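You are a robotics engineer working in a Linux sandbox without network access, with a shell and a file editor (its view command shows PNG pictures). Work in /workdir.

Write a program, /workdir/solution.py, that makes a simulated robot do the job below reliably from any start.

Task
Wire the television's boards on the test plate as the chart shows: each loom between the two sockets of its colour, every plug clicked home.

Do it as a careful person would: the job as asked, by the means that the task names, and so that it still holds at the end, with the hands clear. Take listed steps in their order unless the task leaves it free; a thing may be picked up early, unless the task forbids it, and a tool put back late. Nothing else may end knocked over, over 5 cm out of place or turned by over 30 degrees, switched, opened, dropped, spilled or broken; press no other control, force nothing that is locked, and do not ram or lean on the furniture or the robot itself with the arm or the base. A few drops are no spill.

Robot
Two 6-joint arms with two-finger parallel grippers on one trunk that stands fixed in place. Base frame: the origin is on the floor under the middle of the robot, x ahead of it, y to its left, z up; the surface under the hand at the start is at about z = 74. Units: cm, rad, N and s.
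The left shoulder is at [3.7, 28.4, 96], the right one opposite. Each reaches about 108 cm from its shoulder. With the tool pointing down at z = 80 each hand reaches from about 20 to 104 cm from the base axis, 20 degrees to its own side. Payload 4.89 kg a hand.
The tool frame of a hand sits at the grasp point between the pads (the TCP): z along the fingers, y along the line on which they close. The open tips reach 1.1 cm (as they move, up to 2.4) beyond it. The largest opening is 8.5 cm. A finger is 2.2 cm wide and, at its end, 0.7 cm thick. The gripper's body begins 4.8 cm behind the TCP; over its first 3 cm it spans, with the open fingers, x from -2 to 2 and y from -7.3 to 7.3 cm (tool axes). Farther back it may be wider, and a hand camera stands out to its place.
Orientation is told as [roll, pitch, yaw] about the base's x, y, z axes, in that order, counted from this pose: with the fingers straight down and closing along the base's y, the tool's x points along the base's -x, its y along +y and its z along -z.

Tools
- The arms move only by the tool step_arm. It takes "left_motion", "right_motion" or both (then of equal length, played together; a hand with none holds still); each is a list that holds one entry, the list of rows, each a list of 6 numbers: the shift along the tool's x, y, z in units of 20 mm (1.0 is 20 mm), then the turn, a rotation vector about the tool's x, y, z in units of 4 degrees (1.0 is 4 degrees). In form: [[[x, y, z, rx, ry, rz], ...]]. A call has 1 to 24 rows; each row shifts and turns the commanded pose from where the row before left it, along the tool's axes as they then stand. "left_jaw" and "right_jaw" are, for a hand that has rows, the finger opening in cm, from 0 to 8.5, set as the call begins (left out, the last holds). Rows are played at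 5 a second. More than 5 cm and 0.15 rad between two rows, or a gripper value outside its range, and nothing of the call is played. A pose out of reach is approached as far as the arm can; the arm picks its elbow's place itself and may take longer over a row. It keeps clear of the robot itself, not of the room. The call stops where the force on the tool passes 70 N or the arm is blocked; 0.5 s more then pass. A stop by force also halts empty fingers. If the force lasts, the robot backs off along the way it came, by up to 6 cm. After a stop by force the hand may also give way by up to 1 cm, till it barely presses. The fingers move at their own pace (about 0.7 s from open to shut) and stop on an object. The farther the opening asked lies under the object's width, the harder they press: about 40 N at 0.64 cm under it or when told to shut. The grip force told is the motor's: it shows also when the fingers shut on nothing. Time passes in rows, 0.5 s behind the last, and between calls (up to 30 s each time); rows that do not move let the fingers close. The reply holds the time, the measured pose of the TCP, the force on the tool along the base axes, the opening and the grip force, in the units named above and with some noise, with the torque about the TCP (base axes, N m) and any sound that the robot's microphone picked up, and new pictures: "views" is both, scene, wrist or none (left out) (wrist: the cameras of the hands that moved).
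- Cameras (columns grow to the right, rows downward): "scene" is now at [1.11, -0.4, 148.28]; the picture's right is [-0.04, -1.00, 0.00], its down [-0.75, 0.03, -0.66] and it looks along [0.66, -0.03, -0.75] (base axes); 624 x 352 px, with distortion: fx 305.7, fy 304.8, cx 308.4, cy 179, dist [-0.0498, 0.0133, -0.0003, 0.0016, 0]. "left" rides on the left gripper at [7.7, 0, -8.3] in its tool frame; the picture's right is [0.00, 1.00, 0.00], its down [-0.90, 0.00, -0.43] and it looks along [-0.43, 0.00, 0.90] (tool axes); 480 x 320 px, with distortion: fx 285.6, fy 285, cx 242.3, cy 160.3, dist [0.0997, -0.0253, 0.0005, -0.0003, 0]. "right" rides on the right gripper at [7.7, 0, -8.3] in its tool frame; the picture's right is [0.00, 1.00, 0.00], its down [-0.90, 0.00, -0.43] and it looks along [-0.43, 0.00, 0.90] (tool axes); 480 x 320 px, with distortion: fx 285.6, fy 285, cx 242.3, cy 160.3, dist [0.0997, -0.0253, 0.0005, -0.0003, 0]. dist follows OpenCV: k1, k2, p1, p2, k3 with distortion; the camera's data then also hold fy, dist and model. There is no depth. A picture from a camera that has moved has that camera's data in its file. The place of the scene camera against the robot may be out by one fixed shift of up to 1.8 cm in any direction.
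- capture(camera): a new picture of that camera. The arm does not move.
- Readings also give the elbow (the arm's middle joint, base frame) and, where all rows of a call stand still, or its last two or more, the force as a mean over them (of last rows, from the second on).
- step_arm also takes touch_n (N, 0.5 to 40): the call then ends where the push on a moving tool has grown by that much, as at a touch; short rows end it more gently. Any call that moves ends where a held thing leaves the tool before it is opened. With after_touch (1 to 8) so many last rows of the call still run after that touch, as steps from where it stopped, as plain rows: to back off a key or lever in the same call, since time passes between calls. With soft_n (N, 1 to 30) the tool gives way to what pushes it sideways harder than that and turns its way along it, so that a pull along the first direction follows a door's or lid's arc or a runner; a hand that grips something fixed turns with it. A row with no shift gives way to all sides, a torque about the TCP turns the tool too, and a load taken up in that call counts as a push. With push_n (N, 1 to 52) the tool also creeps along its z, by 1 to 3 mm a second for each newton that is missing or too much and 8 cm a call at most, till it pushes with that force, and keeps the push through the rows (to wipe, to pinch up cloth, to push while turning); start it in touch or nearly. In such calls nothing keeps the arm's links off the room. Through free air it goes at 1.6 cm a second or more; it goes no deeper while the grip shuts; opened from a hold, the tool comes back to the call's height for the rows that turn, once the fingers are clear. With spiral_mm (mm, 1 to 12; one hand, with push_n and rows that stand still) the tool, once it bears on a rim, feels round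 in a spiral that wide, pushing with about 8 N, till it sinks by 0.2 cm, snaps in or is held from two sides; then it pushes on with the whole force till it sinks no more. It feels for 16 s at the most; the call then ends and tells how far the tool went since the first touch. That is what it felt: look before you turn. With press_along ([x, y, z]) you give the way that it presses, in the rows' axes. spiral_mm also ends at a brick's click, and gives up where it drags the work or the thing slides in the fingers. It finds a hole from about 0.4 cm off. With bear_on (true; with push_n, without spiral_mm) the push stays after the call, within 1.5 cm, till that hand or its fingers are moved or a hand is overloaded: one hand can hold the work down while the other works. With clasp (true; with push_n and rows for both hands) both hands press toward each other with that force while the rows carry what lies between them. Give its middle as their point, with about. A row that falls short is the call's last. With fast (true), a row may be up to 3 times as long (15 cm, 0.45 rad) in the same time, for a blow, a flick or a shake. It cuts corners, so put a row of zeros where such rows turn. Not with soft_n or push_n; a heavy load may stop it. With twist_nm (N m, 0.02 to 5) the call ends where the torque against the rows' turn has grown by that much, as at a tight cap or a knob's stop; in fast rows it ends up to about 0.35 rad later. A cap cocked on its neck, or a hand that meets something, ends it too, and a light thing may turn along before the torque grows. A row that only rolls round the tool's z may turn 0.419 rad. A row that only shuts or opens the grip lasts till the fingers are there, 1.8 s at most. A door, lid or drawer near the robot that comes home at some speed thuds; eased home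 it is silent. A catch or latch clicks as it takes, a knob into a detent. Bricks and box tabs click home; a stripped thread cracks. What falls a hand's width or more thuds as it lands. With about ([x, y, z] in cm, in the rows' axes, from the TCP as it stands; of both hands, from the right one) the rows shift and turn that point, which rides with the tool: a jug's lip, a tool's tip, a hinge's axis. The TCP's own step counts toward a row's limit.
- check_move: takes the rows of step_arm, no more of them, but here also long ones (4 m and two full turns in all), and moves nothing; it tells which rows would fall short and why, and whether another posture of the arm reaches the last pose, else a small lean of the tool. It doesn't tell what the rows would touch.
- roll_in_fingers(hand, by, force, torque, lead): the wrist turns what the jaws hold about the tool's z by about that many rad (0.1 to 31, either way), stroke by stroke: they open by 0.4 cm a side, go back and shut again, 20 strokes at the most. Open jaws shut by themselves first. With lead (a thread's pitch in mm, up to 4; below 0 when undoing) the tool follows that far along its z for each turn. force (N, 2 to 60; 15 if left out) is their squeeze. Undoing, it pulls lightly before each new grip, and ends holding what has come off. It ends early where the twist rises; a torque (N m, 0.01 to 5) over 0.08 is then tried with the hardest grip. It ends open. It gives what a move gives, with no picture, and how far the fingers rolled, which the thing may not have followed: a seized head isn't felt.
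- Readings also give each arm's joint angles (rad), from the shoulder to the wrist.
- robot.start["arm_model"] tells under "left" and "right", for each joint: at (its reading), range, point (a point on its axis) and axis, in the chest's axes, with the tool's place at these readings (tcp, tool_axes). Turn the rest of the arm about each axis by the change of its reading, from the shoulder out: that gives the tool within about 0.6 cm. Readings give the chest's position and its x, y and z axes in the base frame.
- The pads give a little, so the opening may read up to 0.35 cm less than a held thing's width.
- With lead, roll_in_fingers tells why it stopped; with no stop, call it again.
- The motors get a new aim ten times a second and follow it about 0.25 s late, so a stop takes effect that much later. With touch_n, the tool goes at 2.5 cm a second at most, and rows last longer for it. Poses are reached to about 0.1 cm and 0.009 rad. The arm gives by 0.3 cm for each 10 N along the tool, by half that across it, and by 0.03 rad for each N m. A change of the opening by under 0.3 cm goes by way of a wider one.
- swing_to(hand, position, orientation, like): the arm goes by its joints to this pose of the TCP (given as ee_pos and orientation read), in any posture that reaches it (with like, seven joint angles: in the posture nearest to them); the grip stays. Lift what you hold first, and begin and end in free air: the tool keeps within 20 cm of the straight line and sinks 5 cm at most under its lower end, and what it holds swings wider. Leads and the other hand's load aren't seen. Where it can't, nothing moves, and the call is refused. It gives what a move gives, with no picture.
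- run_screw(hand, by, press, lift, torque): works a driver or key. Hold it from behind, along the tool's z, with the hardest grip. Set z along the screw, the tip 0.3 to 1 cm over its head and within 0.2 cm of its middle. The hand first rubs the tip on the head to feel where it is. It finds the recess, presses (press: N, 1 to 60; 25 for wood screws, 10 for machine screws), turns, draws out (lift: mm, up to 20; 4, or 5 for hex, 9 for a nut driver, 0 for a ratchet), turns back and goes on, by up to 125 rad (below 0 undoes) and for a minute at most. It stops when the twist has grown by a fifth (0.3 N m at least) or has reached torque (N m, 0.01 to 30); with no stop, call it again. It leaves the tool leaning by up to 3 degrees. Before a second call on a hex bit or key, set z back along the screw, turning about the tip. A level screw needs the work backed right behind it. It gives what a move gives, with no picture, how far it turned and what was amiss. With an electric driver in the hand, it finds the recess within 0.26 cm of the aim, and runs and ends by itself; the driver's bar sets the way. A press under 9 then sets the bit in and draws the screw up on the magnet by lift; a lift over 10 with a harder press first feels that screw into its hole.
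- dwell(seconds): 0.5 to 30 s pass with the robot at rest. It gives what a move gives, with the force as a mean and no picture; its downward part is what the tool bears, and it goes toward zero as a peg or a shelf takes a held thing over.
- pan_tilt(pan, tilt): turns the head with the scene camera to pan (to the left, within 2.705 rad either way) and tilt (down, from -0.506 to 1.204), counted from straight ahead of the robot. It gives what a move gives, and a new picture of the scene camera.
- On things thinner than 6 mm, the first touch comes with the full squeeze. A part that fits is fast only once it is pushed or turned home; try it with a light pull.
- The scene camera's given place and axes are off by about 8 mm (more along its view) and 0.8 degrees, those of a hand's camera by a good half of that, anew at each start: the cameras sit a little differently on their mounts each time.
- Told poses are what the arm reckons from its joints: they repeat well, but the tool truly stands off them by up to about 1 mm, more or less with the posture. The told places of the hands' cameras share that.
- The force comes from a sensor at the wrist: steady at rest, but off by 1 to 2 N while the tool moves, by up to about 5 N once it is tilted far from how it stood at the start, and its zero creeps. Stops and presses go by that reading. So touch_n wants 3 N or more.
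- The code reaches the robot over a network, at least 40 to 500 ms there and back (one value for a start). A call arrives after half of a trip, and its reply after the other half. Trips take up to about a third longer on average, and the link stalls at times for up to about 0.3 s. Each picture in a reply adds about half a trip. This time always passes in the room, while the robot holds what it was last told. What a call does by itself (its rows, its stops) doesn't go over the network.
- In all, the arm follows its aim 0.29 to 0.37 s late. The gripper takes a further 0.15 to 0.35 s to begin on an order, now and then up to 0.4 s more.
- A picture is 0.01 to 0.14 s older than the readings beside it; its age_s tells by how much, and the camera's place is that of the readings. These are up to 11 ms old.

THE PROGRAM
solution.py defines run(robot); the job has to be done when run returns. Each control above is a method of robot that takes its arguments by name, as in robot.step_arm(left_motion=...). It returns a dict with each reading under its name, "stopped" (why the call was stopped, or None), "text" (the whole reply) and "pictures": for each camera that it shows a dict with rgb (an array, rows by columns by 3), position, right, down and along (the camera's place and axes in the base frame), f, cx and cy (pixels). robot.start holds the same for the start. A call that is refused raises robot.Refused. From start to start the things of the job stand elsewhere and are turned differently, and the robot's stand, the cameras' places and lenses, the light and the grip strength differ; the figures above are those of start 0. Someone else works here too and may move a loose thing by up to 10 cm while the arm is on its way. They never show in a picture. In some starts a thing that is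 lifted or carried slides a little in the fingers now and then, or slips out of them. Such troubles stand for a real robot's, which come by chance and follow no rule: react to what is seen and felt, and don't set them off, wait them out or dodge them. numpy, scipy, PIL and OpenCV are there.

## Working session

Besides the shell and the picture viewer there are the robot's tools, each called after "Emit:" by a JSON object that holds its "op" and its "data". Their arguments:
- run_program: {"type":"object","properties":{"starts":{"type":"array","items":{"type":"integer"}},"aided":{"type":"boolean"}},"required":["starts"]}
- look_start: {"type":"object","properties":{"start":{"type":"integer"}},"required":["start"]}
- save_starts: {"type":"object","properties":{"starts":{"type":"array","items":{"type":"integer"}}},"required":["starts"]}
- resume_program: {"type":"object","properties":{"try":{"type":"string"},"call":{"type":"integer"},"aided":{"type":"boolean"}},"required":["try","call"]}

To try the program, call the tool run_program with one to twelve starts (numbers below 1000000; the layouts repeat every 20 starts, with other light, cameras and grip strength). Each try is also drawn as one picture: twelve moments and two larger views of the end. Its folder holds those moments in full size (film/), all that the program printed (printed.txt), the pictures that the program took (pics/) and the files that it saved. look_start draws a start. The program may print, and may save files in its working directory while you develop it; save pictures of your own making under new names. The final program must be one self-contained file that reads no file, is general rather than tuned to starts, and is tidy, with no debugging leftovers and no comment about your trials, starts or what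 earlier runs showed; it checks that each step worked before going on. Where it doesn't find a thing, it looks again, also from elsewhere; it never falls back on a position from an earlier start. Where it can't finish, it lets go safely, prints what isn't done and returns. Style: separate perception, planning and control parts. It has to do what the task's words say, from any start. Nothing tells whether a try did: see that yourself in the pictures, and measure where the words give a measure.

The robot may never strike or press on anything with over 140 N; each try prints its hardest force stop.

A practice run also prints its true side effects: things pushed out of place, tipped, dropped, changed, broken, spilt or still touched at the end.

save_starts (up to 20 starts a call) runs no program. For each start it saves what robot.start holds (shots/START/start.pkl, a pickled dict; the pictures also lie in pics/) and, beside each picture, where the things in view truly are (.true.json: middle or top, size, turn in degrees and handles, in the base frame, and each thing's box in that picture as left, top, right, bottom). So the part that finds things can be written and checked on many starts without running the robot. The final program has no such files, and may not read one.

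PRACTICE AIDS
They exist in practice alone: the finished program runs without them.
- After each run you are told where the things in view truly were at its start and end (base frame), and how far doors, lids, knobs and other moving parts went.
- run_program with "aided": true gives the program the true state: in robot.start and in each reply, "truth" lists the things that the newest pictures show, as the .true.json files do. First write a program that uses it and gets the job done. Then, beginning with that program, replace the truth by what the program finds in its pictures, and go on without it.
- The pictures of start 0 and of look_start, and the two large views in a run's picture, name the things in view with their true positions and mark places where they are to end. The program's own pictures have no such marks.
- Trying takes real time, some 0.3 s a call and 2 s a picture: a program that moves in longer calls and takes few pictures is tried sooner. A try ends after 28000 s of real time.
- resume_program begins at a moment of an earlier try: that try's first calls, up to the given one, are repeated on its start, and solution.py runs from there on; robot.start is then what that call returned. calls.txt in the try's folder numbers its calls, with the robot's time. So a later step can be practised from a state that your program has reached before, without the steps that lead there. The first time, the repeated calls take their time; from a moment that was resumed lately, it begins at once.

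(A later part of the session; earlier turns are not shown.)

```bash
cd /workdir; ls; ls runs | tail -8; cat runs/021_start18/log.txt | cut -c1-220
```

```text
am.py
body.py
body_collect.py
build.sh
dev.py
exp_common.py
lib0.py
pics
runs
shots
solution.py
src
start0
tmp
015_start18
016_start0
017_start0
018_start0
019_start0
020_start0
021_start0
021_start18
[0] find_bench
   plate [68.42 3.93 73.95] 0.17 chart [17.40 2.90 0] rms 0.27 [10, 4, 5, 5, 9, 4, 5, 6]
[20] first_plug blue
   plan_first P([1.58 -27.83 0.50] a[0.25 0.97 0] n[0 0 1.00]) twin [0 2.90 0.12] (0, 8.5) None
[22] lay_ready right blue [P([1.58 -27.83 0.50] a[0.25 0.97 0] n[0 0 1.00]) P([4.42 -28.43 0.50] a[0.02 1.00 0] n[0 0 1.00])] [0 8.50]
[23] shift_plug right blue P([4.42 -28.43 0.50] a[0.02 1.00 0] n[0 0 1.00]) P([7.39 -29.31 0.50] a[0.25 0.97 0] n[0 0 1.00]) .
[25] close_on right P([4.42 -28.43 0.50] a[0.02 1.00 0] n[0 0 1.00]) G(slant0 at[-0.40 0 -2.75] play0.55 c0.00)
   opening 0.36 off [0.11 0.13 -0.06]
   shift_plug -> True
[32] first_plug blue
   plan_first P([1.57 -27.82 0.50] a[0.25 0.97 0] n[0 0 1.00]) twin [0 6.09 0] (0, 8.5) swing 0 top 23
   refine 0.67 by [0 -0.01 -0.03] [0 0 0] P([1.55 -27.85 0.50] a[0.25 0.97 0] n[0 0 1.00]) truth [[1.60 -27.84 0.65] y76 t85]
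   refine 0.72 by [0 0.04 -0.03] [0 0 0] P([7.51 -29.35 0.50] a[0.26 0.97 0] n[0 0 1.00]) truth [[7.50 -29.35 0.55] y-159 t90]
   plan_first P([1.55 -27.85 0.50] a[0.25 0.97 0] n[0 0 1.00]) twin [0 6.14 0.04] (0, 8.5) swing 0 top 23
[40] close_on right P([1.55 -27.85 0.50] a[0.25 0.97 0] n[0 0 1.00]) G(slant55 at[0.40 0 0.04] play0.65 c0.10)
   opening 2.79 off [0.05 0.09 0.01]
[47] plug_in right blue 0 G(slant55 at[0.40 0 0.04] play0.65 c0.10)
   refine 0.68 by [0 -0.05 -0.04] [0 0 0] P([5.18 -0.47 5.80] a[0 0 -1.00] n[-1.00 0 0]) truth [[5.08 -0.45 5.85] y180 t4]
   press (4,) True went [-0.18 -0.10 -0.94] force [-1.60 -1.20 0.50] opening 2.79
[53] second_plug blue
[53] look_closely right blue [73.39 11.95 75.80]
   look_closely -> [P([6.44 7.56 1.31] a[-0.78 0.49 -0.40] n[-0.31 0.25 0.92]) [. .]]
   truth [[4.98 -0.45 3.35] y179 t4, [6.50 7.65 1.35] y148 t67]
      [60] check: right hand would fall short: row 2, 3, 4, 5 (row 2: joint 3 at its end (1 is at the shoulder); short by 3.0 cm and 0.332 rad; another posture of the arm reaches
[60] shift_plug right blue P([6.44 7.56 1.31] a[-0.78 0.49 -0.40] n[-0.31 0.25 0.92]) P([5.00 8.00 1.85] a[0 0 -1.00] n[-1.00 0 0]) .
   shift_plug -> False
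   TROUBLE in second_plug the second plug cannot be taken
[60] recover
[60] second_plug blue
[60] look_closely right blue [74.83 11.51 75.26]
   look_closely -> [P([6.46 7.53 1.31] a[-0.78 0.49 -0.40] n[0.31 -0.25 -0.92]) [. .]]
   truth [[4.98 -0.45 3.35] y179 t4, [6.50 7.65 1.35] y148 t67]
      [67] check: right hand would fall short: row 2, 3, 4, 5 (row 2: joint 3 at its end (1 is at the shoulder); short by 2.8 cm and 0.349 rad; another posture of the arm reaches
[67] shift_plug right blue P([6.46 7.53 1.31] a[-0.78 0.49 -0.40] n[0.31 -0.25 -0.92]) P([5.00 8.00 1.85] a[0 0 -1.00] n[-1.00 0 0]) .
   shift_plug -> False
   TROUBLE in second_plug the second plug cannot be taken
[67] recover
[67] second_plug blue
[67] look_closely right blue [74.86 11.48 75.26]
   look_closely -> [P([6.44 7.54 1.33] a[-0.77 0.49 -0.40] n[0.32 -0.25 -0.91]) [. .]]
   truth [[4.98 -0.45 3.35] y179 t4, [6.50 7.65 1.35] y148 t67]
      [74] check: right hand would fall short: row 2, 3, 4, 5 (row 2: joint 3 at its end (1 is at the shoulder); short by 2.7 cm and 0.332 rad; another posture of the arm reaches
[74] shift_plug right blue P([6.44 7.54 1.33] a[-0.77 0.49 -0.40] n[0.32 -0.25 -0.91]) P([5.00 8.00 1.85] a[0 0 -1.00] n[-1.00 0 0]) .
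   shift_plug -> False
   TROUBLE in second_plug the second plug cannot be taken
[74] recover
[74] second_plug blue
[74] look_closely right blue [74.84 11.49 75.27]
   look_closely -> [P([6.45 7.54 1.35] a[-0.78 0.49 -0.40] n[-0.31 0.25 0.92]) [. .]]
   truth [[4.98 -0.45 3.35] y179 t4, [6.50 7.65 1.35] y148 t67]
      [81] check: right hand would fall short: row 2, 3, 4, 5 (row 2: joint 3 at its end (1 is at the shoulder); short by 2.8 cm and 0.349 rad; another posture of the arm reaches
[81] shift_plug right blue P([6.45 7.54 1.35] a[-0.78 0.49 -0.40] n[-0.31 0.25 0.92]) P([5.00 8.00 1.85] a[0 0 -1.00] n[-1.00 0 0]) .
   shift_plug -> False
   TROUBLE in second_plug the second plug cannot be taken
[81] recover
[81] first_plug green
   plan_first P([-5.88 -24.89 0.50] a[-0.73 0.69 0] n[0 0 1.00]) twin [0 -4.60 0.34] (0.3, -8.0) swing 0 top 23
   refine 0.56 by [0 -0.02 -0.09] [1.00 0 0] P([-5.83 -24.97 0.50] a[-0.74 0.67 0] n[0 0 1.00]) truth [[-5.79 -24.91 0.55] y93 t90]
   refine 0.56 by [0 0.01 -0.08] [0 0 0] P([-9.22 -28.06 0.50] a[-0.72 0.70 0] n[0 0 1.00]) truth [[-9.20 -28.00 0.55] y-42 t90]
   plan_first P([-5.83 -24.97 0.50] a[-0.74 0.67 0] n[0 0 1.00]) twin [0 -4.57 0.41] (0.3, -8.0) swing 0 top 23
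[89] close_on right P([-5.83 -24.97 0.50] a[-0.74 0.67 0] n[0 0 1.00]) G(slant55 at[0.40 0 0.04] play0.65 c0.10)
   opening 1.47 off [0.12 0.04 0.02]
[96] plug_in right green 0 G(slant55 at[0.40 0 0.04] play0.65 c0.10)
   refine 0.57 by [0 0 0.08] [0 0 0] P([5.63 -8.99 5.70] a[-0.01 0 -1.00] n[-1.00 0 0.01]) truth [[5.66 -8.95 5.65] y-180 t1]
   press (4,) True went [-0.18 0.04 -1.00] force [0 0.20 0.60] opening 1.47
[102] second_plug green
[102] look_closely right green [74.27 -13.05 76.75]
   look_closely -> [P([6.14 -17.36 3.18] a[-0.09 -0.02 -1.00] n[-0.96 -0.27 0.09]) [. .]]
   truth [[6.13 -17.25 3.25] y-178 t5, [5.56 -8.95 3.25] y-180 t1]
   refine 0.61 by [-0.05 0 0] [0 -1.00 12.00] P([6.19 -17.35 3.18] a[-0.07 -0.01 -1.00] n[-1.00 -0.06 0.07]) truth [[6.13 -17.25 3.25] y-178 t5]
[112] close_on right P([6.19 -17.35 3.18] a[-0.07 -0.01 -1.00] n[-1.00 -0.06 0.07]) G(slant55 at[0.25 0 -0.52] play0.65 c0.19)
   opening 1.51 off [0.04 0.02 -0.01]
[116] plug_in right green 1 G(slant55 at[0.25 0 -0.52] play0.65 c0.19)
   refine 0.68 by [0 -0.07 0] [-1.00 0 -1.00] P([-7.51 -10.61 5.76] a[0 0.02 -1.00] n[-1.00 -0.01 0]) truth [[-7.55 -10.51 5.85] y-179 t2]
   press (4,) True went [-0.03 0.07 -1.00] force [-1.70 0.90 0.30] opening 1.51
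[122] first_plug orange
   plan_first P([13.44 -22.35 0.50] a[-0.49 0.87 0] n[0 0 1.00]) twin [0 -4.60 -0.05] (0, -8.8) None
[124] lay_ready right orange [P([13.44 -22.35 0.50] a[-0.49 0.87 0] n[0 0 1.00]) P([9.45 -24.63 0.50] a[-0.47 0.88 0] n[0 0 1.00])] [0 -8.80]
[125] shift_plug right orange P([9.45 -24.63 0.50] a[-0.47 0.88 0] n[0 0 1.00]) P([7.88 -23.37 0.50] a[-0.26 0.97 0] n[0 0 1.00]) .
   shift_plug -> False
[125] shift_plug right orange P([13.44 -22.35 0.50] a[-0.49 0.87 0] n[0 0 1.00]) P([13.00 -22.00 0.50] a[-0.26 0.97 0] n[0 0 1.00]) .
   shift_plug -> False
[125] first_plug orange
   plan_first P([13.44 -22.35 0.50] a[-0.49 0.87 0] n[0 0 1.00]) twin [0 -4.60 -0.04] (0, -8.8) None
[127] lay_ready right orange [P([13.44 -22.35 0.50] a[-0.49 0.87 0] n[0 0 1.00]) P([9.45 -24.63 0.50] a[-0.48 0.88 0] n[0 0 1.00])] [0 -8.80]
[128] shift_plug right orange P([9.45 -24.63 0.50] a[-0.48 0.88 0] n[0 0 1.00]) P([7.88 -23.37 0.50] a[-0.26 0.97 0] n[0 0 1.00]) .
   shift_plug -> False
[128] shift_plug right orange P([13.44 -22.35 0.50] a[-0.49 0.87 0] n[0 0 1.00]) P([13.00 -22.00 0.50] a[-0.26 0.97 0] n[0 0 1.00]) .
   shift_plug -> False
[128] first_plug orange
   plan_first P([13.44 -22.36 0.50] a[-0.49 0.87 0] n[0 0 1.00]) twin [0 -4.60 -0.04] (0, -8.8) None
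[130] lay_ready right orange [P([13.44 -22.36 0.50] a[-0.49 0.87 0] n[0 0 1.00]) P([9.45 -24.63 0.50] a[-0.47 0.88 0] n[0 0 1.00])] [0 -8.80]
[131] shift_plug right orange P([9.45 -24.63 0.50] a[-0.47 0.88 0] n[0 0 1.00]) P([7.88 -23.37 0.50] a[-0.26 0.97 0] n[0 0 1.00]) .
   shift_plug -> False
[131] shift_plug right orange P([13.44 -22.36 0.50] a[-0.49 0.87 0] n[0 0 1.00]) P([13.00 -22.00 0.50] a[-0.26 0.97 0] n[0 0 1.00]) .
   shift_plug -> False
[131] first_plug orange
   plan_first P([13.44 -22.36 0.50] a[-0.49 0.87 0] n[0 0 1.00]) twin [0 -4.60 -0.05] (0, -8.8) None
[133] lay_ready right orange [P([13.44 -22.36 0.50] a[-0.49 0.87 0] n[0 0 1.00]) P([9.45 -24.64 0.50] a[-0.48 0.88 0] n[0 0 1.00])] [0 -8.80]
[134] shift_plug right orange P([9.45 -24.64 0.50] a[-0.48 0.88 0] n[0 0 1.00]) P([7.88 -23.37 0.50] a[-0.26 0.97 0] n[0 0 1.00]) .
   shift_plug -> False
[134] shift_plug right orange P([13.44 -22.36 0.50] a[-0.49 0.87 0] n[0 0 1.00]) P([13.00 -22.00 0.50] a[-0.26 0.97 0] n[0 0 1.00]) .
   shift_plug -> False
[134] first_plug orange
   plan_first P([13.44 -22.35 0.50] a[-0.49 0.87 0] n[0 0 1.00]) twin [0 -4.60 -0.04] (0, -8.8) None
[136] lay_ready right orange [P([13.44 -22.35 0.50] a[-0.49 0.87 0] n[0 0 1.00]) P([9.45 -24.63 0.50] a[-0.48 0.88 0] n[0 0 1.00])] [0 -8.80]
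[137] shift_plug right orange P([9.45 -24.63 0.50] a[-0.48 0.88 0] n[0 0 1.00]) P([7.88 -23.37 0.50] a[-0.26 0.97 0] n[0 0 1.00]) .
   shift_plug -> False
[137] shift_plug right orange P([13.44 -22.35 0.50] a[-0.49 0.87 0] n[0 0 1.00]) P([13.00 -22.00 0.50] a[-0.26 0.97 0] n[0 0 1.00]) .
   shift_plug -> False
[137] first_plug orange
   plan_first P([13.45 -22.36 0.50] a[-0.49 0.87 0] n[0 0 1.00]) twin [0 -4.60 -0.05] (0, -8.8) None
[139] lay_ready right orange [P([13.45 -22.36 0.50] a[-0.49 0.87 0] n[0 0 1.00]) P([9.45 -24.64 0.50] a[-0.48 0.88 0] n[0 0 1.00])] [0 -8.80]
[140] shift_plug right orange P([9.45 -24.64 0.50] a[-0.48 0.88 0] n[0 0 1.00]) P([7.88 -23.37 0.50] a[-0.26 0.97 0] n[0 0 1.00]) .
   shift_plug -> False
[140] shift_plug right orange P([13.45 -22.36 0.50] a[-0.49 0.87 0] n[0 0 1.00]) P([13.00 -22.00 0.50] a[-0.26 0.97 0] n[0 0 1.00]) .
   shift_plug -> False
[140] first_plug yellow
   plan_first P([5.48 25.69 0.50] a[0.54 -0.84 0] n[0 0 1.00]) twin [0 4.51 -1.11] (0, 8.5) swing 0 top 23
   refine 0.78 by [0 0.02 -0.02] [-1.00 0 0] P([5.45 25.70 0.50] a[0.53 -0.85 0] n[0 0 1.00]) truth [[5.66 25.75 0.55] y129 t90]
   refine 0.75 by [0 0.02 -0.05] [-1.00 0 0] P([1.04 24.24 0.50] a[0.54 -0.84 0] n[0 0 1.00]) truth [[1.25 24.27 0.55] y-79 t90]
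   plan_first P([5.45 25.70 0.50] a[0.53 -0.85 0] n[0 0 1.00]) twin [0 4.52 -1.09] (0, 8.5) swing 0 top 23
[149] close_on left P([5.45 25.70 0.50] a[0.53 -0.85 0] n[0 0 1.00]) G(slant55 at[0.40 0 0.04] play0.50 c0.14)
      [151] ["stopped in row 5 (left hand): the force on the tool changed by as much as was asked; the commanded pose now lies on the row's line, as far along as the tool got"]
   opening 1.81 off [-0.30 0.12 0.06]
[156] plug_in left yellow 0 G(slant55 at[0.40 0 0.04] play0.50 c0.14)
   refine 0.63 by [0 0.02 0.41] [-2.00 0 0] P([9.34 13.95 5.50] a[0 0.04 -1.00] n[-1.00 0 0]) truth [[9.42 14.04 5.45] y-179 t2]
   press (4,) True went [-0.07 0.02 -1.18] force [1.10 0.80 3.40] opening 1.81
[162] second_plug yellow
[162] look_closely left yellow [77.75 26.46 75.30]
   look_closely -> [P([9.50 22.83 1.41] a[0.02 0 -1.00] n[-1.00 0.05 -0.02]) [. .]]
   truth [[9.55 22.94 1.35] y179 t0, [9.52 14.04 3.35] y-179 t2]
   refine 0.70 by [-0.01 0 0.01] [0 0 -1.00] P([9.51 22.82 1.40] a[0.03 0 -1.00] n[-1.00 0.02 -0.03]) truth [[9.55 22.94 1.35] y179 t0]
[172] close_on left P([9.51 22.82 1.40] a[0.03 0 -1.00] n[-1.00 0.02 -0.03]) G(slant55 at[0.25 0 -0.07] play0.65 c0.06)
   opening 1.81 off [0.02 0.05 -0.06]
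[176] plug_in left yellow 1 G(slant55 at[0.25 0 -0.07] play0.65 c0.06)
   refine 0.58 by [0 -0.04 -0.10] [2.00 0 1.00] P([1.19 8.03 5.92] a[0 -0.03 -1.00] n[-1.00 0.01 0]) truth [[1.21 8.07 5.95] y180 t1]
   press (4,) True went [-0.07 -0.09 -0.99] force [-0.30 0.80 2.40] opening 1.81
[182] first_plug red
   plan_first P([-15.05 26.28 0.50] a[-0.21 -0.98 0] n[0 0 1.00]) twin [0 -3.66 -0.24] (0, -9.0) swing 0 top 24
   refine 0.72 by [0 -0.09 -0.14] [0 0 0] P([-14.93 26.39 0.50] a[-0.21 -0.98 0] n[0 0 1.00]) truth [[-14.84 26.41 0.55] y65 t90]
   refine 0.70 by [0 -0.11 -0.16] [1.00 0 0] P([-11.26 25.88 0.50] a[-0.27 -0.96 0] n[0 0 1.00]) truth [[-11.14 25.90 0.55] y-58 t90]
   plan_first P([-14.93 26.39 0.50] a[-0.21 -0.98 0] n[0 0 1.00]) twin [0 -3.70 -0.25] (0, -9.0) swing 0 top 24
[190] close_on left P([-14.93 26.39 0.50] a[-0.21 -0.98 0] n[0 0 1.00]) G(slant55 at[0.25 0 -0.77] play0.50 c0.31)
      [192] ["stopped in row 5 (left hand): the force on the tool changed by as much as was asked; the commanded pose now lies on the row's line, as far along as the tool got"]
   opening 2.39 off [0.10 0.22 0.21]
[197] plug_in left red 0 G(slant55 at[0.25 0 -0.77] play0.50 c0.31)
   refine 0.68 by [0 0.01 0.17] [0 0 0] P([-7.45 7.99 5.62] a[0 0 -1.00] n[-1.00 0.01 0]) truth [[-7.29 8.09 5.55] y-179 t1]
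   press (4,) True went [-0.26 0 -0.87] force [-0.10 2.20 3.90] opening 2.39
[203] second_plug red
[203] look_closely left red [60.92 2.91 76.75]
   look_closely -> [P([-7.05 -1.36 4.09] a[0 -0.10 -0.99] n[-1.00 0 0]) [. .]]
   truth [[-7.39 8.09 3.25] y-179 t0, [-6.92 -1.31 4.05] y-178 t5]
   refine 0.71 by [-0.02 0 0] [0 -1.00 -1.00] P([-7.03 -1.36 4.08] a[0.01 -0.10 -0.99] n[-1.00 -0.01 -0.01]) truth [[-6.92 -1.31 4.05] y-178 t5]
[213] close_on left P([-7.03 -1.36 4.08] a[0.01 -0.10 -0.99] n[-1.00 -0.01 -0.01]) G(slant55 at[0.25 0 -0.07] play0.65 c0.06)
   opening 2.44 off [0.08 0.07 0]
[217] plug_in left red 1 G(slant55 at[0.25 0 -0.07] play0.65 c0.06)
   refine 0.68 by [0 -0.01 -0.02] [-1.00 0 0] P([-7.45 -0.47 5.77] a[0 0.02 -1.00] n[-1.00 0 0]) truth [[-7.42 -0.41 5.75] y-178 t2]
   press (4,) True went [-0.14 0.03 -0.96] force [0.10 1.60 2.60] opening 2.39
[223] inspect
   height red [-7.50 8.00] -0.20 0.40
   height red [-7.50 8.00] -0.20 0.42
   height yellow [1.20 8.00] -0.20 0.43
   height yellow [1.20 8.00] -0.20 0.24
   height yellow [9.40 14.00] -0.20 0.48
   height yellow [9.40 14.00] -0.20 0.45
   height red [-7.50 -0.50] -0.20 0.46
   height red [-7.50 -0.50] -0.15 0.46
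   height green [-7.50 -10.50] 0.25 0.38
   height green [-7.50 -10.50] -0.20 0.38
   height blue [5.00 -0.50] -0.20 0.46
   height blue [5.00 -0.50] -0.20 0.40
   height green [5.50 -9.00] -0.05 0.41
   height green [5.50 -9.00] -0.20 0.44
real time 694 s
```

```bash
cd /workdir; wc -l src/*.py dev.py; cat src/g_job.py
```

```text
  107 src/a_head.py
  213 src/b_plate.py
  317 src/c_plug.py
  352 src/e_plan.py
   95 src/f_arm.py
  402 src/g_job.py
   94 dev.py
 1580 total


# =============================================================================================
# THE JOB
# =============================================================================================

# Views of the sockets for the left hand, mirrored for the right: target, distance, yaw, lean.
SURVEY_VIEWS = (((0, 4, 2.5), 30, 0, 0), ((-4, 6, 2.5), 18, 0, 30),
                ((2, 6, 2.5), 19, -35, 0), ((0, 7, 2.5), 20, 90, -55))
LOOKING_JAW = 4.0


class Bench:
    """What is known of the plate, the chart and the looms."""

    def __init__(self, plate, chart):
        self.survey, self.chart = Survey(plate), chart
        self.home = set()   # (colour, index) of the sockets with a plug clicked home
        self.lying = {}     # colour: the Loom, while neither plug is home
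        self.loose = {}     # colour: the pose of the other plug, while one is home
        self.sway = {}      # colour: the side to which its arch leans

    @property
    def plate(self):
        return self.survey.plate

    def seat(self, colour, k):
        return seat_pose(self.plate, colour, k)

    def empty(self, colour):
        return [k for k in (0, 1) if (colour, k) not in self.home]

    def room(self, without=None):
        """All that is in the way, but for the loose parts of the loom `without`."""
        boxes = fixed_boxes(self.plate, self.chart) + [plug_box(colour, self.seat(colour, k)) for colour, k in self.home]
        leads, arches = [], []
        for colour in SOCKETS:
            empty = self.empty(colour)
            if colour == without:
                continue
            if not empty:
                sway = 6 * self.sway.get(colour, 0) * self.plate.R[:, 1]
                arches.append(lead_between(self.seat(colour, 0), self.seat(colour, 1), sway))
            elif len(empty) == 1 and colour in self.loose:
                boxes.append(plug_box(colour, self.loose[colour]))
                arches.append(lead_between(self.seat(colour, 1 - empty[0]), self.loose[colour]))
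            elif colour in self.lying:
                boxes += [plug_box(colour, plug) for plug in self.lying[colour].plugs]
                leads.append(self.lying[colour].lead)
        return Room(self.plate.p[2], boxes, leads, arches)


class Job:
    def __init__(self, robot):
        self.robot, self.bench = robot, None
        readings = dict(robot.start)
        self.arms = {hand: Arm(robot, hand, readings) for hand in HANDS}
        self.models = {colour: PlugModel(colour) for colour in SOCKETS}
        self.worker = {colour: self.arm_for(pair[0][1]) for colour, pair in SOCKETS.items()}
        self.last_held = {}

    def arm_for(self, side):
        return self.arms["left" if side > 0 else "right"]

    # ----- moving an empty hand -------------------------------------------------------------

    def park(self, arm):
        spot = Pose(np.array([50, 56 * arm.side, TABLE_Z + 34]), TOOL_DOWN)
        if arm.aim.gap(spot)[0] > 1:
            arm.go([at_height(arm.aim, max(arm.aim.p[2], TABLE_Z + TRAVEL_HEIGHT + 4)), spot], jaw=WIDE_OPEN)

    def way_to(self, arm, goal, jaw):
        """Waypoints to a pose, once the other arm is out of the way."""
        self.park(self.arm_for(-arm.side))
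        return self.bench.room().route(arm.aim, goal, max(jaw, arm.jaw))

    def travel(self, arm, goal, jaw):
        arm.go(self.way_to(arm, goal, jaw), jaw=jaw, rest=2)

    def withdraw(self, arm, jaw):
        """Open the fingers and draw the hand back."""
        arm.set_jaw(jaw)
        arm.go(self.bench.room().way_out(arm.aim, jaw), step=1.2)

    # ----- looking --------------------------------------------------------------------------

    def view(self, arm):
        return View(arm.picture(), self.bench.survey.mount[arm.hand])

    def view_from(self, arm, pose, jaw=WIDE_OPEN):
        self.travel(arm, pose, jaw)
        return self.view(arm)

    def views_from(self, arm, poses, jaw):
        """Views from those of the poses that are in reach."""
        for pose in poses:
            if arm.reaches(self.way_to(arm, pose, jaw)):
                yield self.view_from(arm, pose, jaw)

    def find_bench(self):
        """Find the plate and the chart, then fix the plate and the hand cameras by the sockets."""
        for arm in self.arms.values():
            self.park(arm)
        pan, tilt = self.robot.start["head pan, tilt"]
        for to_left, down in ((0, 0), (0, -0.15), (0.4, 0), (-0.4, 0), (0, 0.2)):
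            scene = View(self.robot.pan_tilt(pan=pan + to_left, tilt=tilt + down)["pictures"]["scene"])
            plate = find_plate(scene)
            if plate:
                self.bench = Bench(plate, find_chart(scene, plate))
                if self.bench.chart:
                    break
        if not self.bench:
            raise Trouble("the test plate is nowhere to be seen")
        survey = self.bench.survey
        for arm in self.arms.values():
            for k, (target, distance, yaw, lean) in enumerate(SURVEY_VIEWS):
                target = survey.plate.apply(np.multiply(target, [1, arm.side, 1]))
                view = self.view_from(arm, camera_pose(target, distance, tool_axes(yaw * arm.side, lean)))
                plate = align_plate(view, survey.plate, 7) if k == 0 else survey.plate
                if not survey.sightings:
                    survey.plate = plate
                survey.add(arm.hand, view, spot_mouths(view, plate, 0.9))
                survey.solve()
            if survey.count(arm.hand) < 2:
                raise Trouble(f"the {arm.hand} hand's camera does not make out the sockets")

    def look_over(self, arm, x=-4, y=28):
        """Note the looms that lie flat on the table on this arm's side of the plate."""
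        bench = self.bench
        target = bench.plate.apply([x, y * arm.side, PLUG_HALF_THICK])
        view = self.view_from(arm, camera_pose(target, 40, tool_axes(90 * arm.side, -25.5)))
        points = level_grid(Pose(target, bench.plate.R), np.arange(-32, 32, 0.3), np.arange(-24, 24, 0.3))
        points = points[view.shows(view.project(points), 8)]
        points = points[np.any(abs(bench.plate.local(points)[:, :2]) > PLATE_HALF, axis=1)]
        for colour, model in self.models.items():
            loom = find_loom(model, view, points) if len(bench.empty(colour)) == 2 else None
            known = bench.lying.get(colour)
            if loom and (not known or self.worker[colour] is arm or loom.merit > known.merit):
                bench.lying[colour], self.worker[colour] = loom, arm

    def loose_plugs(self, colour, views, centre, reach):
        """Fits of this colour's loose plugs within `reach` of `centre`."""
        room, steps = self.bench.room(colour), np.arange(-reach, reach, 0.3)
        ground = Pose(np.append(centre[:2], room.table), np.eye(3))
        points = np.vstack([level_grid(ground, steps, steps, z).reshape(-1, 3) for z in np.arange(0.5, 6.5, 0.3)])
        return find_anyhow(self.models[colour], views, points, lambda places: room.box_gap(places) > 0.33)

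    def look_closely(self, arm, colour, centre):
        """The loose plug at about `centre`, or None, and the views that show it."""
        views = []
        for view in self.views_from(arm, viewpoints(self.bench.room(), centre, LOOKING_JAW), LOOKING_JAW):
            views.append(view)
            fits = [fit for fit in self.loose_plugs(colour, views, centre, 4) if fit[1] > FAIR_FIT]
            if len(views) == 3 or (fits and fits[0][1] > SURE_FIT):
                return (fits[0][0] if fits else None), views
        return None, views

    def search(self, arm, colour, centres, wanted):
        """Loose plugs in any attitude, sought from high up round one centre after another."""
        found = []
        for centre in centres:
            centre = np.append(centre[:2], self.bench.plate.p[2] + 2)
            poses = [camera_pose(centre, 35, tool_axes(yaw, 3)) for yaw in (-75, -25, 25, 75)]
            fits = self.loose_plugs(colour, list(self.views_from(arm, poses, WIDE_OPEN)), centre, 15)
            found = distinct_fits(found + [fit for fit in fits if fit[1] > FAIR_FIT])[:wanted]
            if len(found) == wanted and found[-1][1] > SURE_FIT:
                break
        if len(found) < wanted:
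            raise Trouble("a plug is nowhere to be seen")
        return [plug for plug, _ in found]

    def find_loose_loom(self, colour):
        """The two plugs of a loom that is not plugged in."""
        bench, arm = self.bench, self.worker[colour]
        before = bench.lying.pop(colour, None)
        self.look_over(arm)
        if colour not in bench.lying and colour not in self.last_held and not before:
            self.look_over(self.arm_for(-arm.side))
        if colour not in bench.lying:
            centres = [plug.p for plug in before.plugs[:1]] if before else []
            centres = [self.last_held[colour]] + centres if colour in self.last_held else centres
            centres += [bench.plate.apply([x, y * arm.side, 0]) for y in (30, 5) for x in (-14, 10)]
            plugs = self.search(arm, colour, centres, 2)
            bench.lying[colour] = Loom(tuple(plugs), lead_between(*plugs), FAIR_FIT)
        return bench.lying[colour].plugs

    def inspect(self):
        """Look at all sockets; those whose plugs are not down in them no longer count as done."""
        bench = self.bench
        for arm in self.arms.values():
            sockets = [(colour, k) for colour, k in bench.home if self.worker[colour] is arm]
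            target = bench.plate.apply([0, 8 * arm.side, 3])
            poses = [camera_pose(target, 33, tool_axes(yaw, 12)) for yaw in (-20, 20)] if sockets else []
            views = list(self.views_from(arm, poses, WIDE_OPEN))
            mouths = set().union(*(spot_mouths(view, bench.plate, 0.4, sockets) for view in views))
            for colour, k in sockets:
                seen = [height_in_socket(self.models[colour], view, bench.seat(colour, k)) for view in views]
                heights = [height for height, score in seen if score > FAIR_FIT]
                if (colour, k) in mouths or min(heights, default=0) > 0.3:
                    bench.home.remove((colour, k))
                    bench.loose[colour] = bench.seat(colour, k).shifted(0.7 * Z)

    # ----- handling -------------------------------------------------------------------------

    def close_on(self, arm, plug, grasp):
        """From the start of the run-up, take a plug."""
        tool = plug @ grasp.hold
        arm.go([backed(tool, 1.5)], step=1.5, jaw=grasp.jaw, rest=2)
        arm.play(between(arm.aim, tool, 0.3), touch_n=6)
        if arm.pose.gap(tool)[0] > 0.45:
            raise Trouble("the fingers met something short of the plug")
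        arm.set_jaw(0)
        arm.trail = []
        if not -0.45 < arm.opening - grasp.width < 0.3:
            raise Trouble(f"the fingers shut to {arm.opening:.1f} cm on a width of {grasp.width:.1f} cm")

    def plug_in(self, arm, colour, k, grasp):
        """Click the held plug, which hangs over its socket, home."""
        model, seat, held = self.models[colour], self.bench.seat(colour, k), grasp.hold.inverse()
        for spiral_mm, ahead in ((4, 0), (6, 0), (6, 0.3), (6, -0.3)):
            arm.go([seat.shifted(HOVER * Z) @ held.inverse()], step=1, rest=2)
            if arm.opening < grasp.width - 0.6:
                raise Trouble("the plug has slipped out of the fingers")
            seen, score = model.refine([self.view(arm)], arm.pose @ held, HELD_SPREAD)
            if score > FAIR_FIT:
                held = arm.pose.inverse() @ seen
            arm.go([seat.shifted(0.9 * Z + ahead * X) @ held.inverse()], step=1, rest=2)
            if not arm.press_down(spiral_mm):
                height, score = height_in_socket(model, self.view(arm), seat)
                if height > 0.12 or score < FAIR_FIT or (arm.pose @ held).p[2] > seat.p[2] + 0.15:
                    continue
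            self.bench.home.add((colour, k))
            return
        raise Trouble("the plug does not click home")

    def shift_plug(self, arm, colour, plug, goal, room):
        """Move a plug by its lead to where it can be taken better.  Returns whether that could be tried."""
        for start in faces(plug, goal):
            grasp = best_grasp(room.plus([plug_box(colour, plug)]), start, goal, lead_grasps())
            if not grasp:
                continue
            top = max(start.p[2], goal.p[2]) + 1.0
            while room.box_gap(np.array([at_height(pose, top).p for pose in along([start, goal], 1.0)])).min() < 0.9:
                top += 1.0
            tool, *path = (pose @ grasp.hold for pose in (start, at_height(start, top), at_height(goal, top), goal))
            if arm.reaches(self.way_to(arm, backed(tool), grasp.jaw) + [tool] + path):
                self.travel(arm, backed(tool), grasp.jaw)
                self.close_on(arm, start, grasp)
                arm.go(path[:2], step=1.0, angle=0.08)
                arm.play(between(arm.aim, path[2], 0.3), touch_n=6)
                self.withdraw(arm, grasp.jaw + 0.4)
                return True
        return False

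    def lay_ready(self, arm, colour, plugs, stand):
        """Move a loom that cannot be taken as it lies."""
        room, refused = self.bench.room(colour), []
        for goals, (grasp, rise) in lying_places(room, self.bench.plate, colour, *plugs, stand):
            if any(distance < 3 and angle < 0.2 for distance, angle in map(goals[0].gap, refused)):
                continue
            outwards = 1.5 * unit((goals[0].p - [0, 28 * arm.side, 0]) * [1, 1, 0])
            tools = [pose @ grasp.hold for pose in [goals[0].shifted(outwards), goals[0].shifted(-outwards), *rise]]
            if arm.reaches(self.way_to(arm, backed(tools[0]), grasp.jaw) + tools):
                break
            refused.append(goals[0])
        else:
            raise Trouble("there is no free place to take the loom from")
        plugs = list(plugs)
        for k in sorted((0, 1), key=lambda k: -np.linalg.norm(goals[k].p - plugs[1 - k].p)):
            distance, angle = plugs[k].gap(goals[k])
            if distance > 0.6 or angle > 0.2:
                if self.shift_plug(arm, colour, plugs[k], goals[k], room.plus([plug_box(colour, plugs[1 - k])])):
                    plugs[k] = goals[k]

    def choose_stand(self, colour):
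        """The first of the places for a loom's second plug from which it could be taken again."""
        room, seat = self.bench.room(colour), self.bench.seat(colour, 1)
        for stand in STANDS[colour]:
            if best_grasp(room, stand_pose(self.bench.plate, colour, stand), seat, side_grasps(colour)):
                return stand
        return STANDS[colour][0]

    def plan_first(self, arm, colour, plug, twin, stand):
        """(grasp, tool poses that stand the loom up, tool poses that carry it), all in reach; or None."""
        room, seat = self.bench.room(colour), self.bench.seat(colour, 0)
        if not lies_ready(plug, twin, room.table):
            return None
        for grasp, rise in pick_plans(room, colour, plug, twin, seat):
            tool = plug @ grasp.hold
            way_in = self.way_to(arm, backed(tool), grasp.jaw) + [tool]
            routes = carry_routes(room, rise[-1], seat, stand, grasp)
            rise = [pose @ grasp.hold for pose in rise]
            for route in routes[:4] if arm.reaches(way_in + rise) else ():
                route = [pose @ grasp.hold for pose in route]
                if arm.reaches(way_in + rise + route):
                    return grasp, rise, route
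        return None

    def first_plug(self, colour):
        """Take a loom from the table, stand one plug beside the far socket and click the other into it."""
        bench, model = self.bench, self.models[colour]
        plugs = self.find_loose_loom(colour)
        arm, stand = self.worker[colour], self.choose_stand(colour)
        plug, twin = lead_plug(plugs, stand)
        plan = self.plan_first(arm, colour, plug, twin, stand)
        if plan:
            view = self.view_from(arm, backed(plug @ plan[0].hold), 6.0)
            (plug, score), (twin, _) = (model.refine([view], pose, LYING_SPREAD) for pose in (plug, twin))
            if score < FAIR_FIT:
                raise Trouble("the loom is no longer where it was")
            plan = self.plan_first(arm, colour, plug, twin, stand)
        if not plan:
            self.lay_ready(arm, colour, (plug, twin), stand)
            return
        grasp, rise, route = plan
        self.close_on(arm, plug, grasp)
        try:
            arm.go(rise[:2], step=1.0, angle=0.08)
            arm.go(rise[2:] + route[:3], step=2.0, angle=0.08, rest=5)
            arm.go(route[3:], step=1.0)
            self.plug_in(arm, colour, 0, grasp)
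        finally:
            self.last_held[colour] = arm.aim.p
        bench.loose[colour], bench.sway[colour] = stand_pose(bench.plate, colour, stand), math.copysign(1, stand[1])
        self.withdraw(arm, grasp.jaw)

    def plan_second(self, arm, colour, plug, seat):
        """(the plug's pose by the face that suits, grasp, tool poses to over the socket), all in reach; or None."""
        room = self.bench.room(colour)
        for pose in faces(plug, seat):
            grasp = best_grasp(room, pose, seat, side_grasps(colour))
            if grasp:
                tool, *route = (at @ grasp.hold for at in [pose] + fetch_route(room, pose, seat, grasp))
                if arm.reaches(self.way_to(arm, backed(tool), grasp.jaw) + [tool] + route):
                    return pose, grasp, route
        return None

    def second_plug(self, colour):
        """Fetch a loom's loose plug and click it into the empty socket."""
        bench, model, arm = self.bench, self.models[colour], self.worker[colour]
        k = bench.empty(colour)[0]
        seat, other = bench.seat(colour, k), bench.seat(colour, 1 - k)
        plug, views = self.look_closely(arm, colour, bench.loose[colour].p)
        if not plug:
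            centres = [(other.p + bench.loose[colour].p) / 2] + [other.p + 14 * way for way in (-X, Y, -Y, X)]
            bench.loose[colour], = self.search(arm, colour, centres, 1)
            return
        bench.loose[colour] = plug
        plan = self.plan_second(arm, colour, plug, seat)
        if plan:
            views.append(self.view_from(arm, backed(plan[0] @ plan[1].hold), LOOKING_JAW))
            plug, score = model.refine(views if len(views) == 3 else model.clearest(views, plug), plug, NEAR_SPREAD)
            if score < FAIR_FIT:
                raise Trouble("the second plug is no longer where it was")
            plan = self.plan_second(arm, colour, plug, seat)
        if not plan:
            goal = stand_pose(bench.plate, colour, self.choose_stand(colour))
            if not self.shift_plug(arm, colour, plug, goal, bench.room(colour)):
                raise Trouble("the second plug cannot be taken")
            bench.loose[colour] = goal
            return
        plug, grasp, route = plan
        self.close_on(arm, plug, grasp)
        arm.go(route, step=1.2, angle=0.08)
        self.plug_in(arm, colour, k, grasp)
        self.withdraw(arm, grasp.jaw)

    def recover(self):
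        """After a failed step: put back what is held and draw the hand away."""
        for arm in self.arms.values():
            with contextlib.suppress(Trouble):
                if arm.jaw == 0 and arm.opening > 0.2:
                    arm.retrace()
            with contextlib.suppress(Trouble):
                if arm.jaw == 0 or arm.aim.p[2] < TABLE_Z + 8:
                    self.withdraw(arm, arm.jaw or min(max(arm.opening + 1.0, 2.0), WIDE_OPEN))

    def wire(self, colour):
        for _ in range(6):
            empty = self.bench.empty(colour)
            if not empty:
                return
            try:
                (self.first_plug if len(empty) == 2 else self.second_plug)(colour)
            except Trouble as trouble:
                print(f"{colour}: {trouble}")
                self.recover()

    def do(self):
        self.find_bench()
        for _ in range(1):
            for colour in SOCKETS:
                self.wire(colour)
            self.inspect()
        for arm in self.arms.values():
            self.park(arm)


def run(robot):
    job = Job(robot)
    job.do()
    print("not done:", [(colour, k) for colour in SOCKETS for k in job.bench.empty(colour)])
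```

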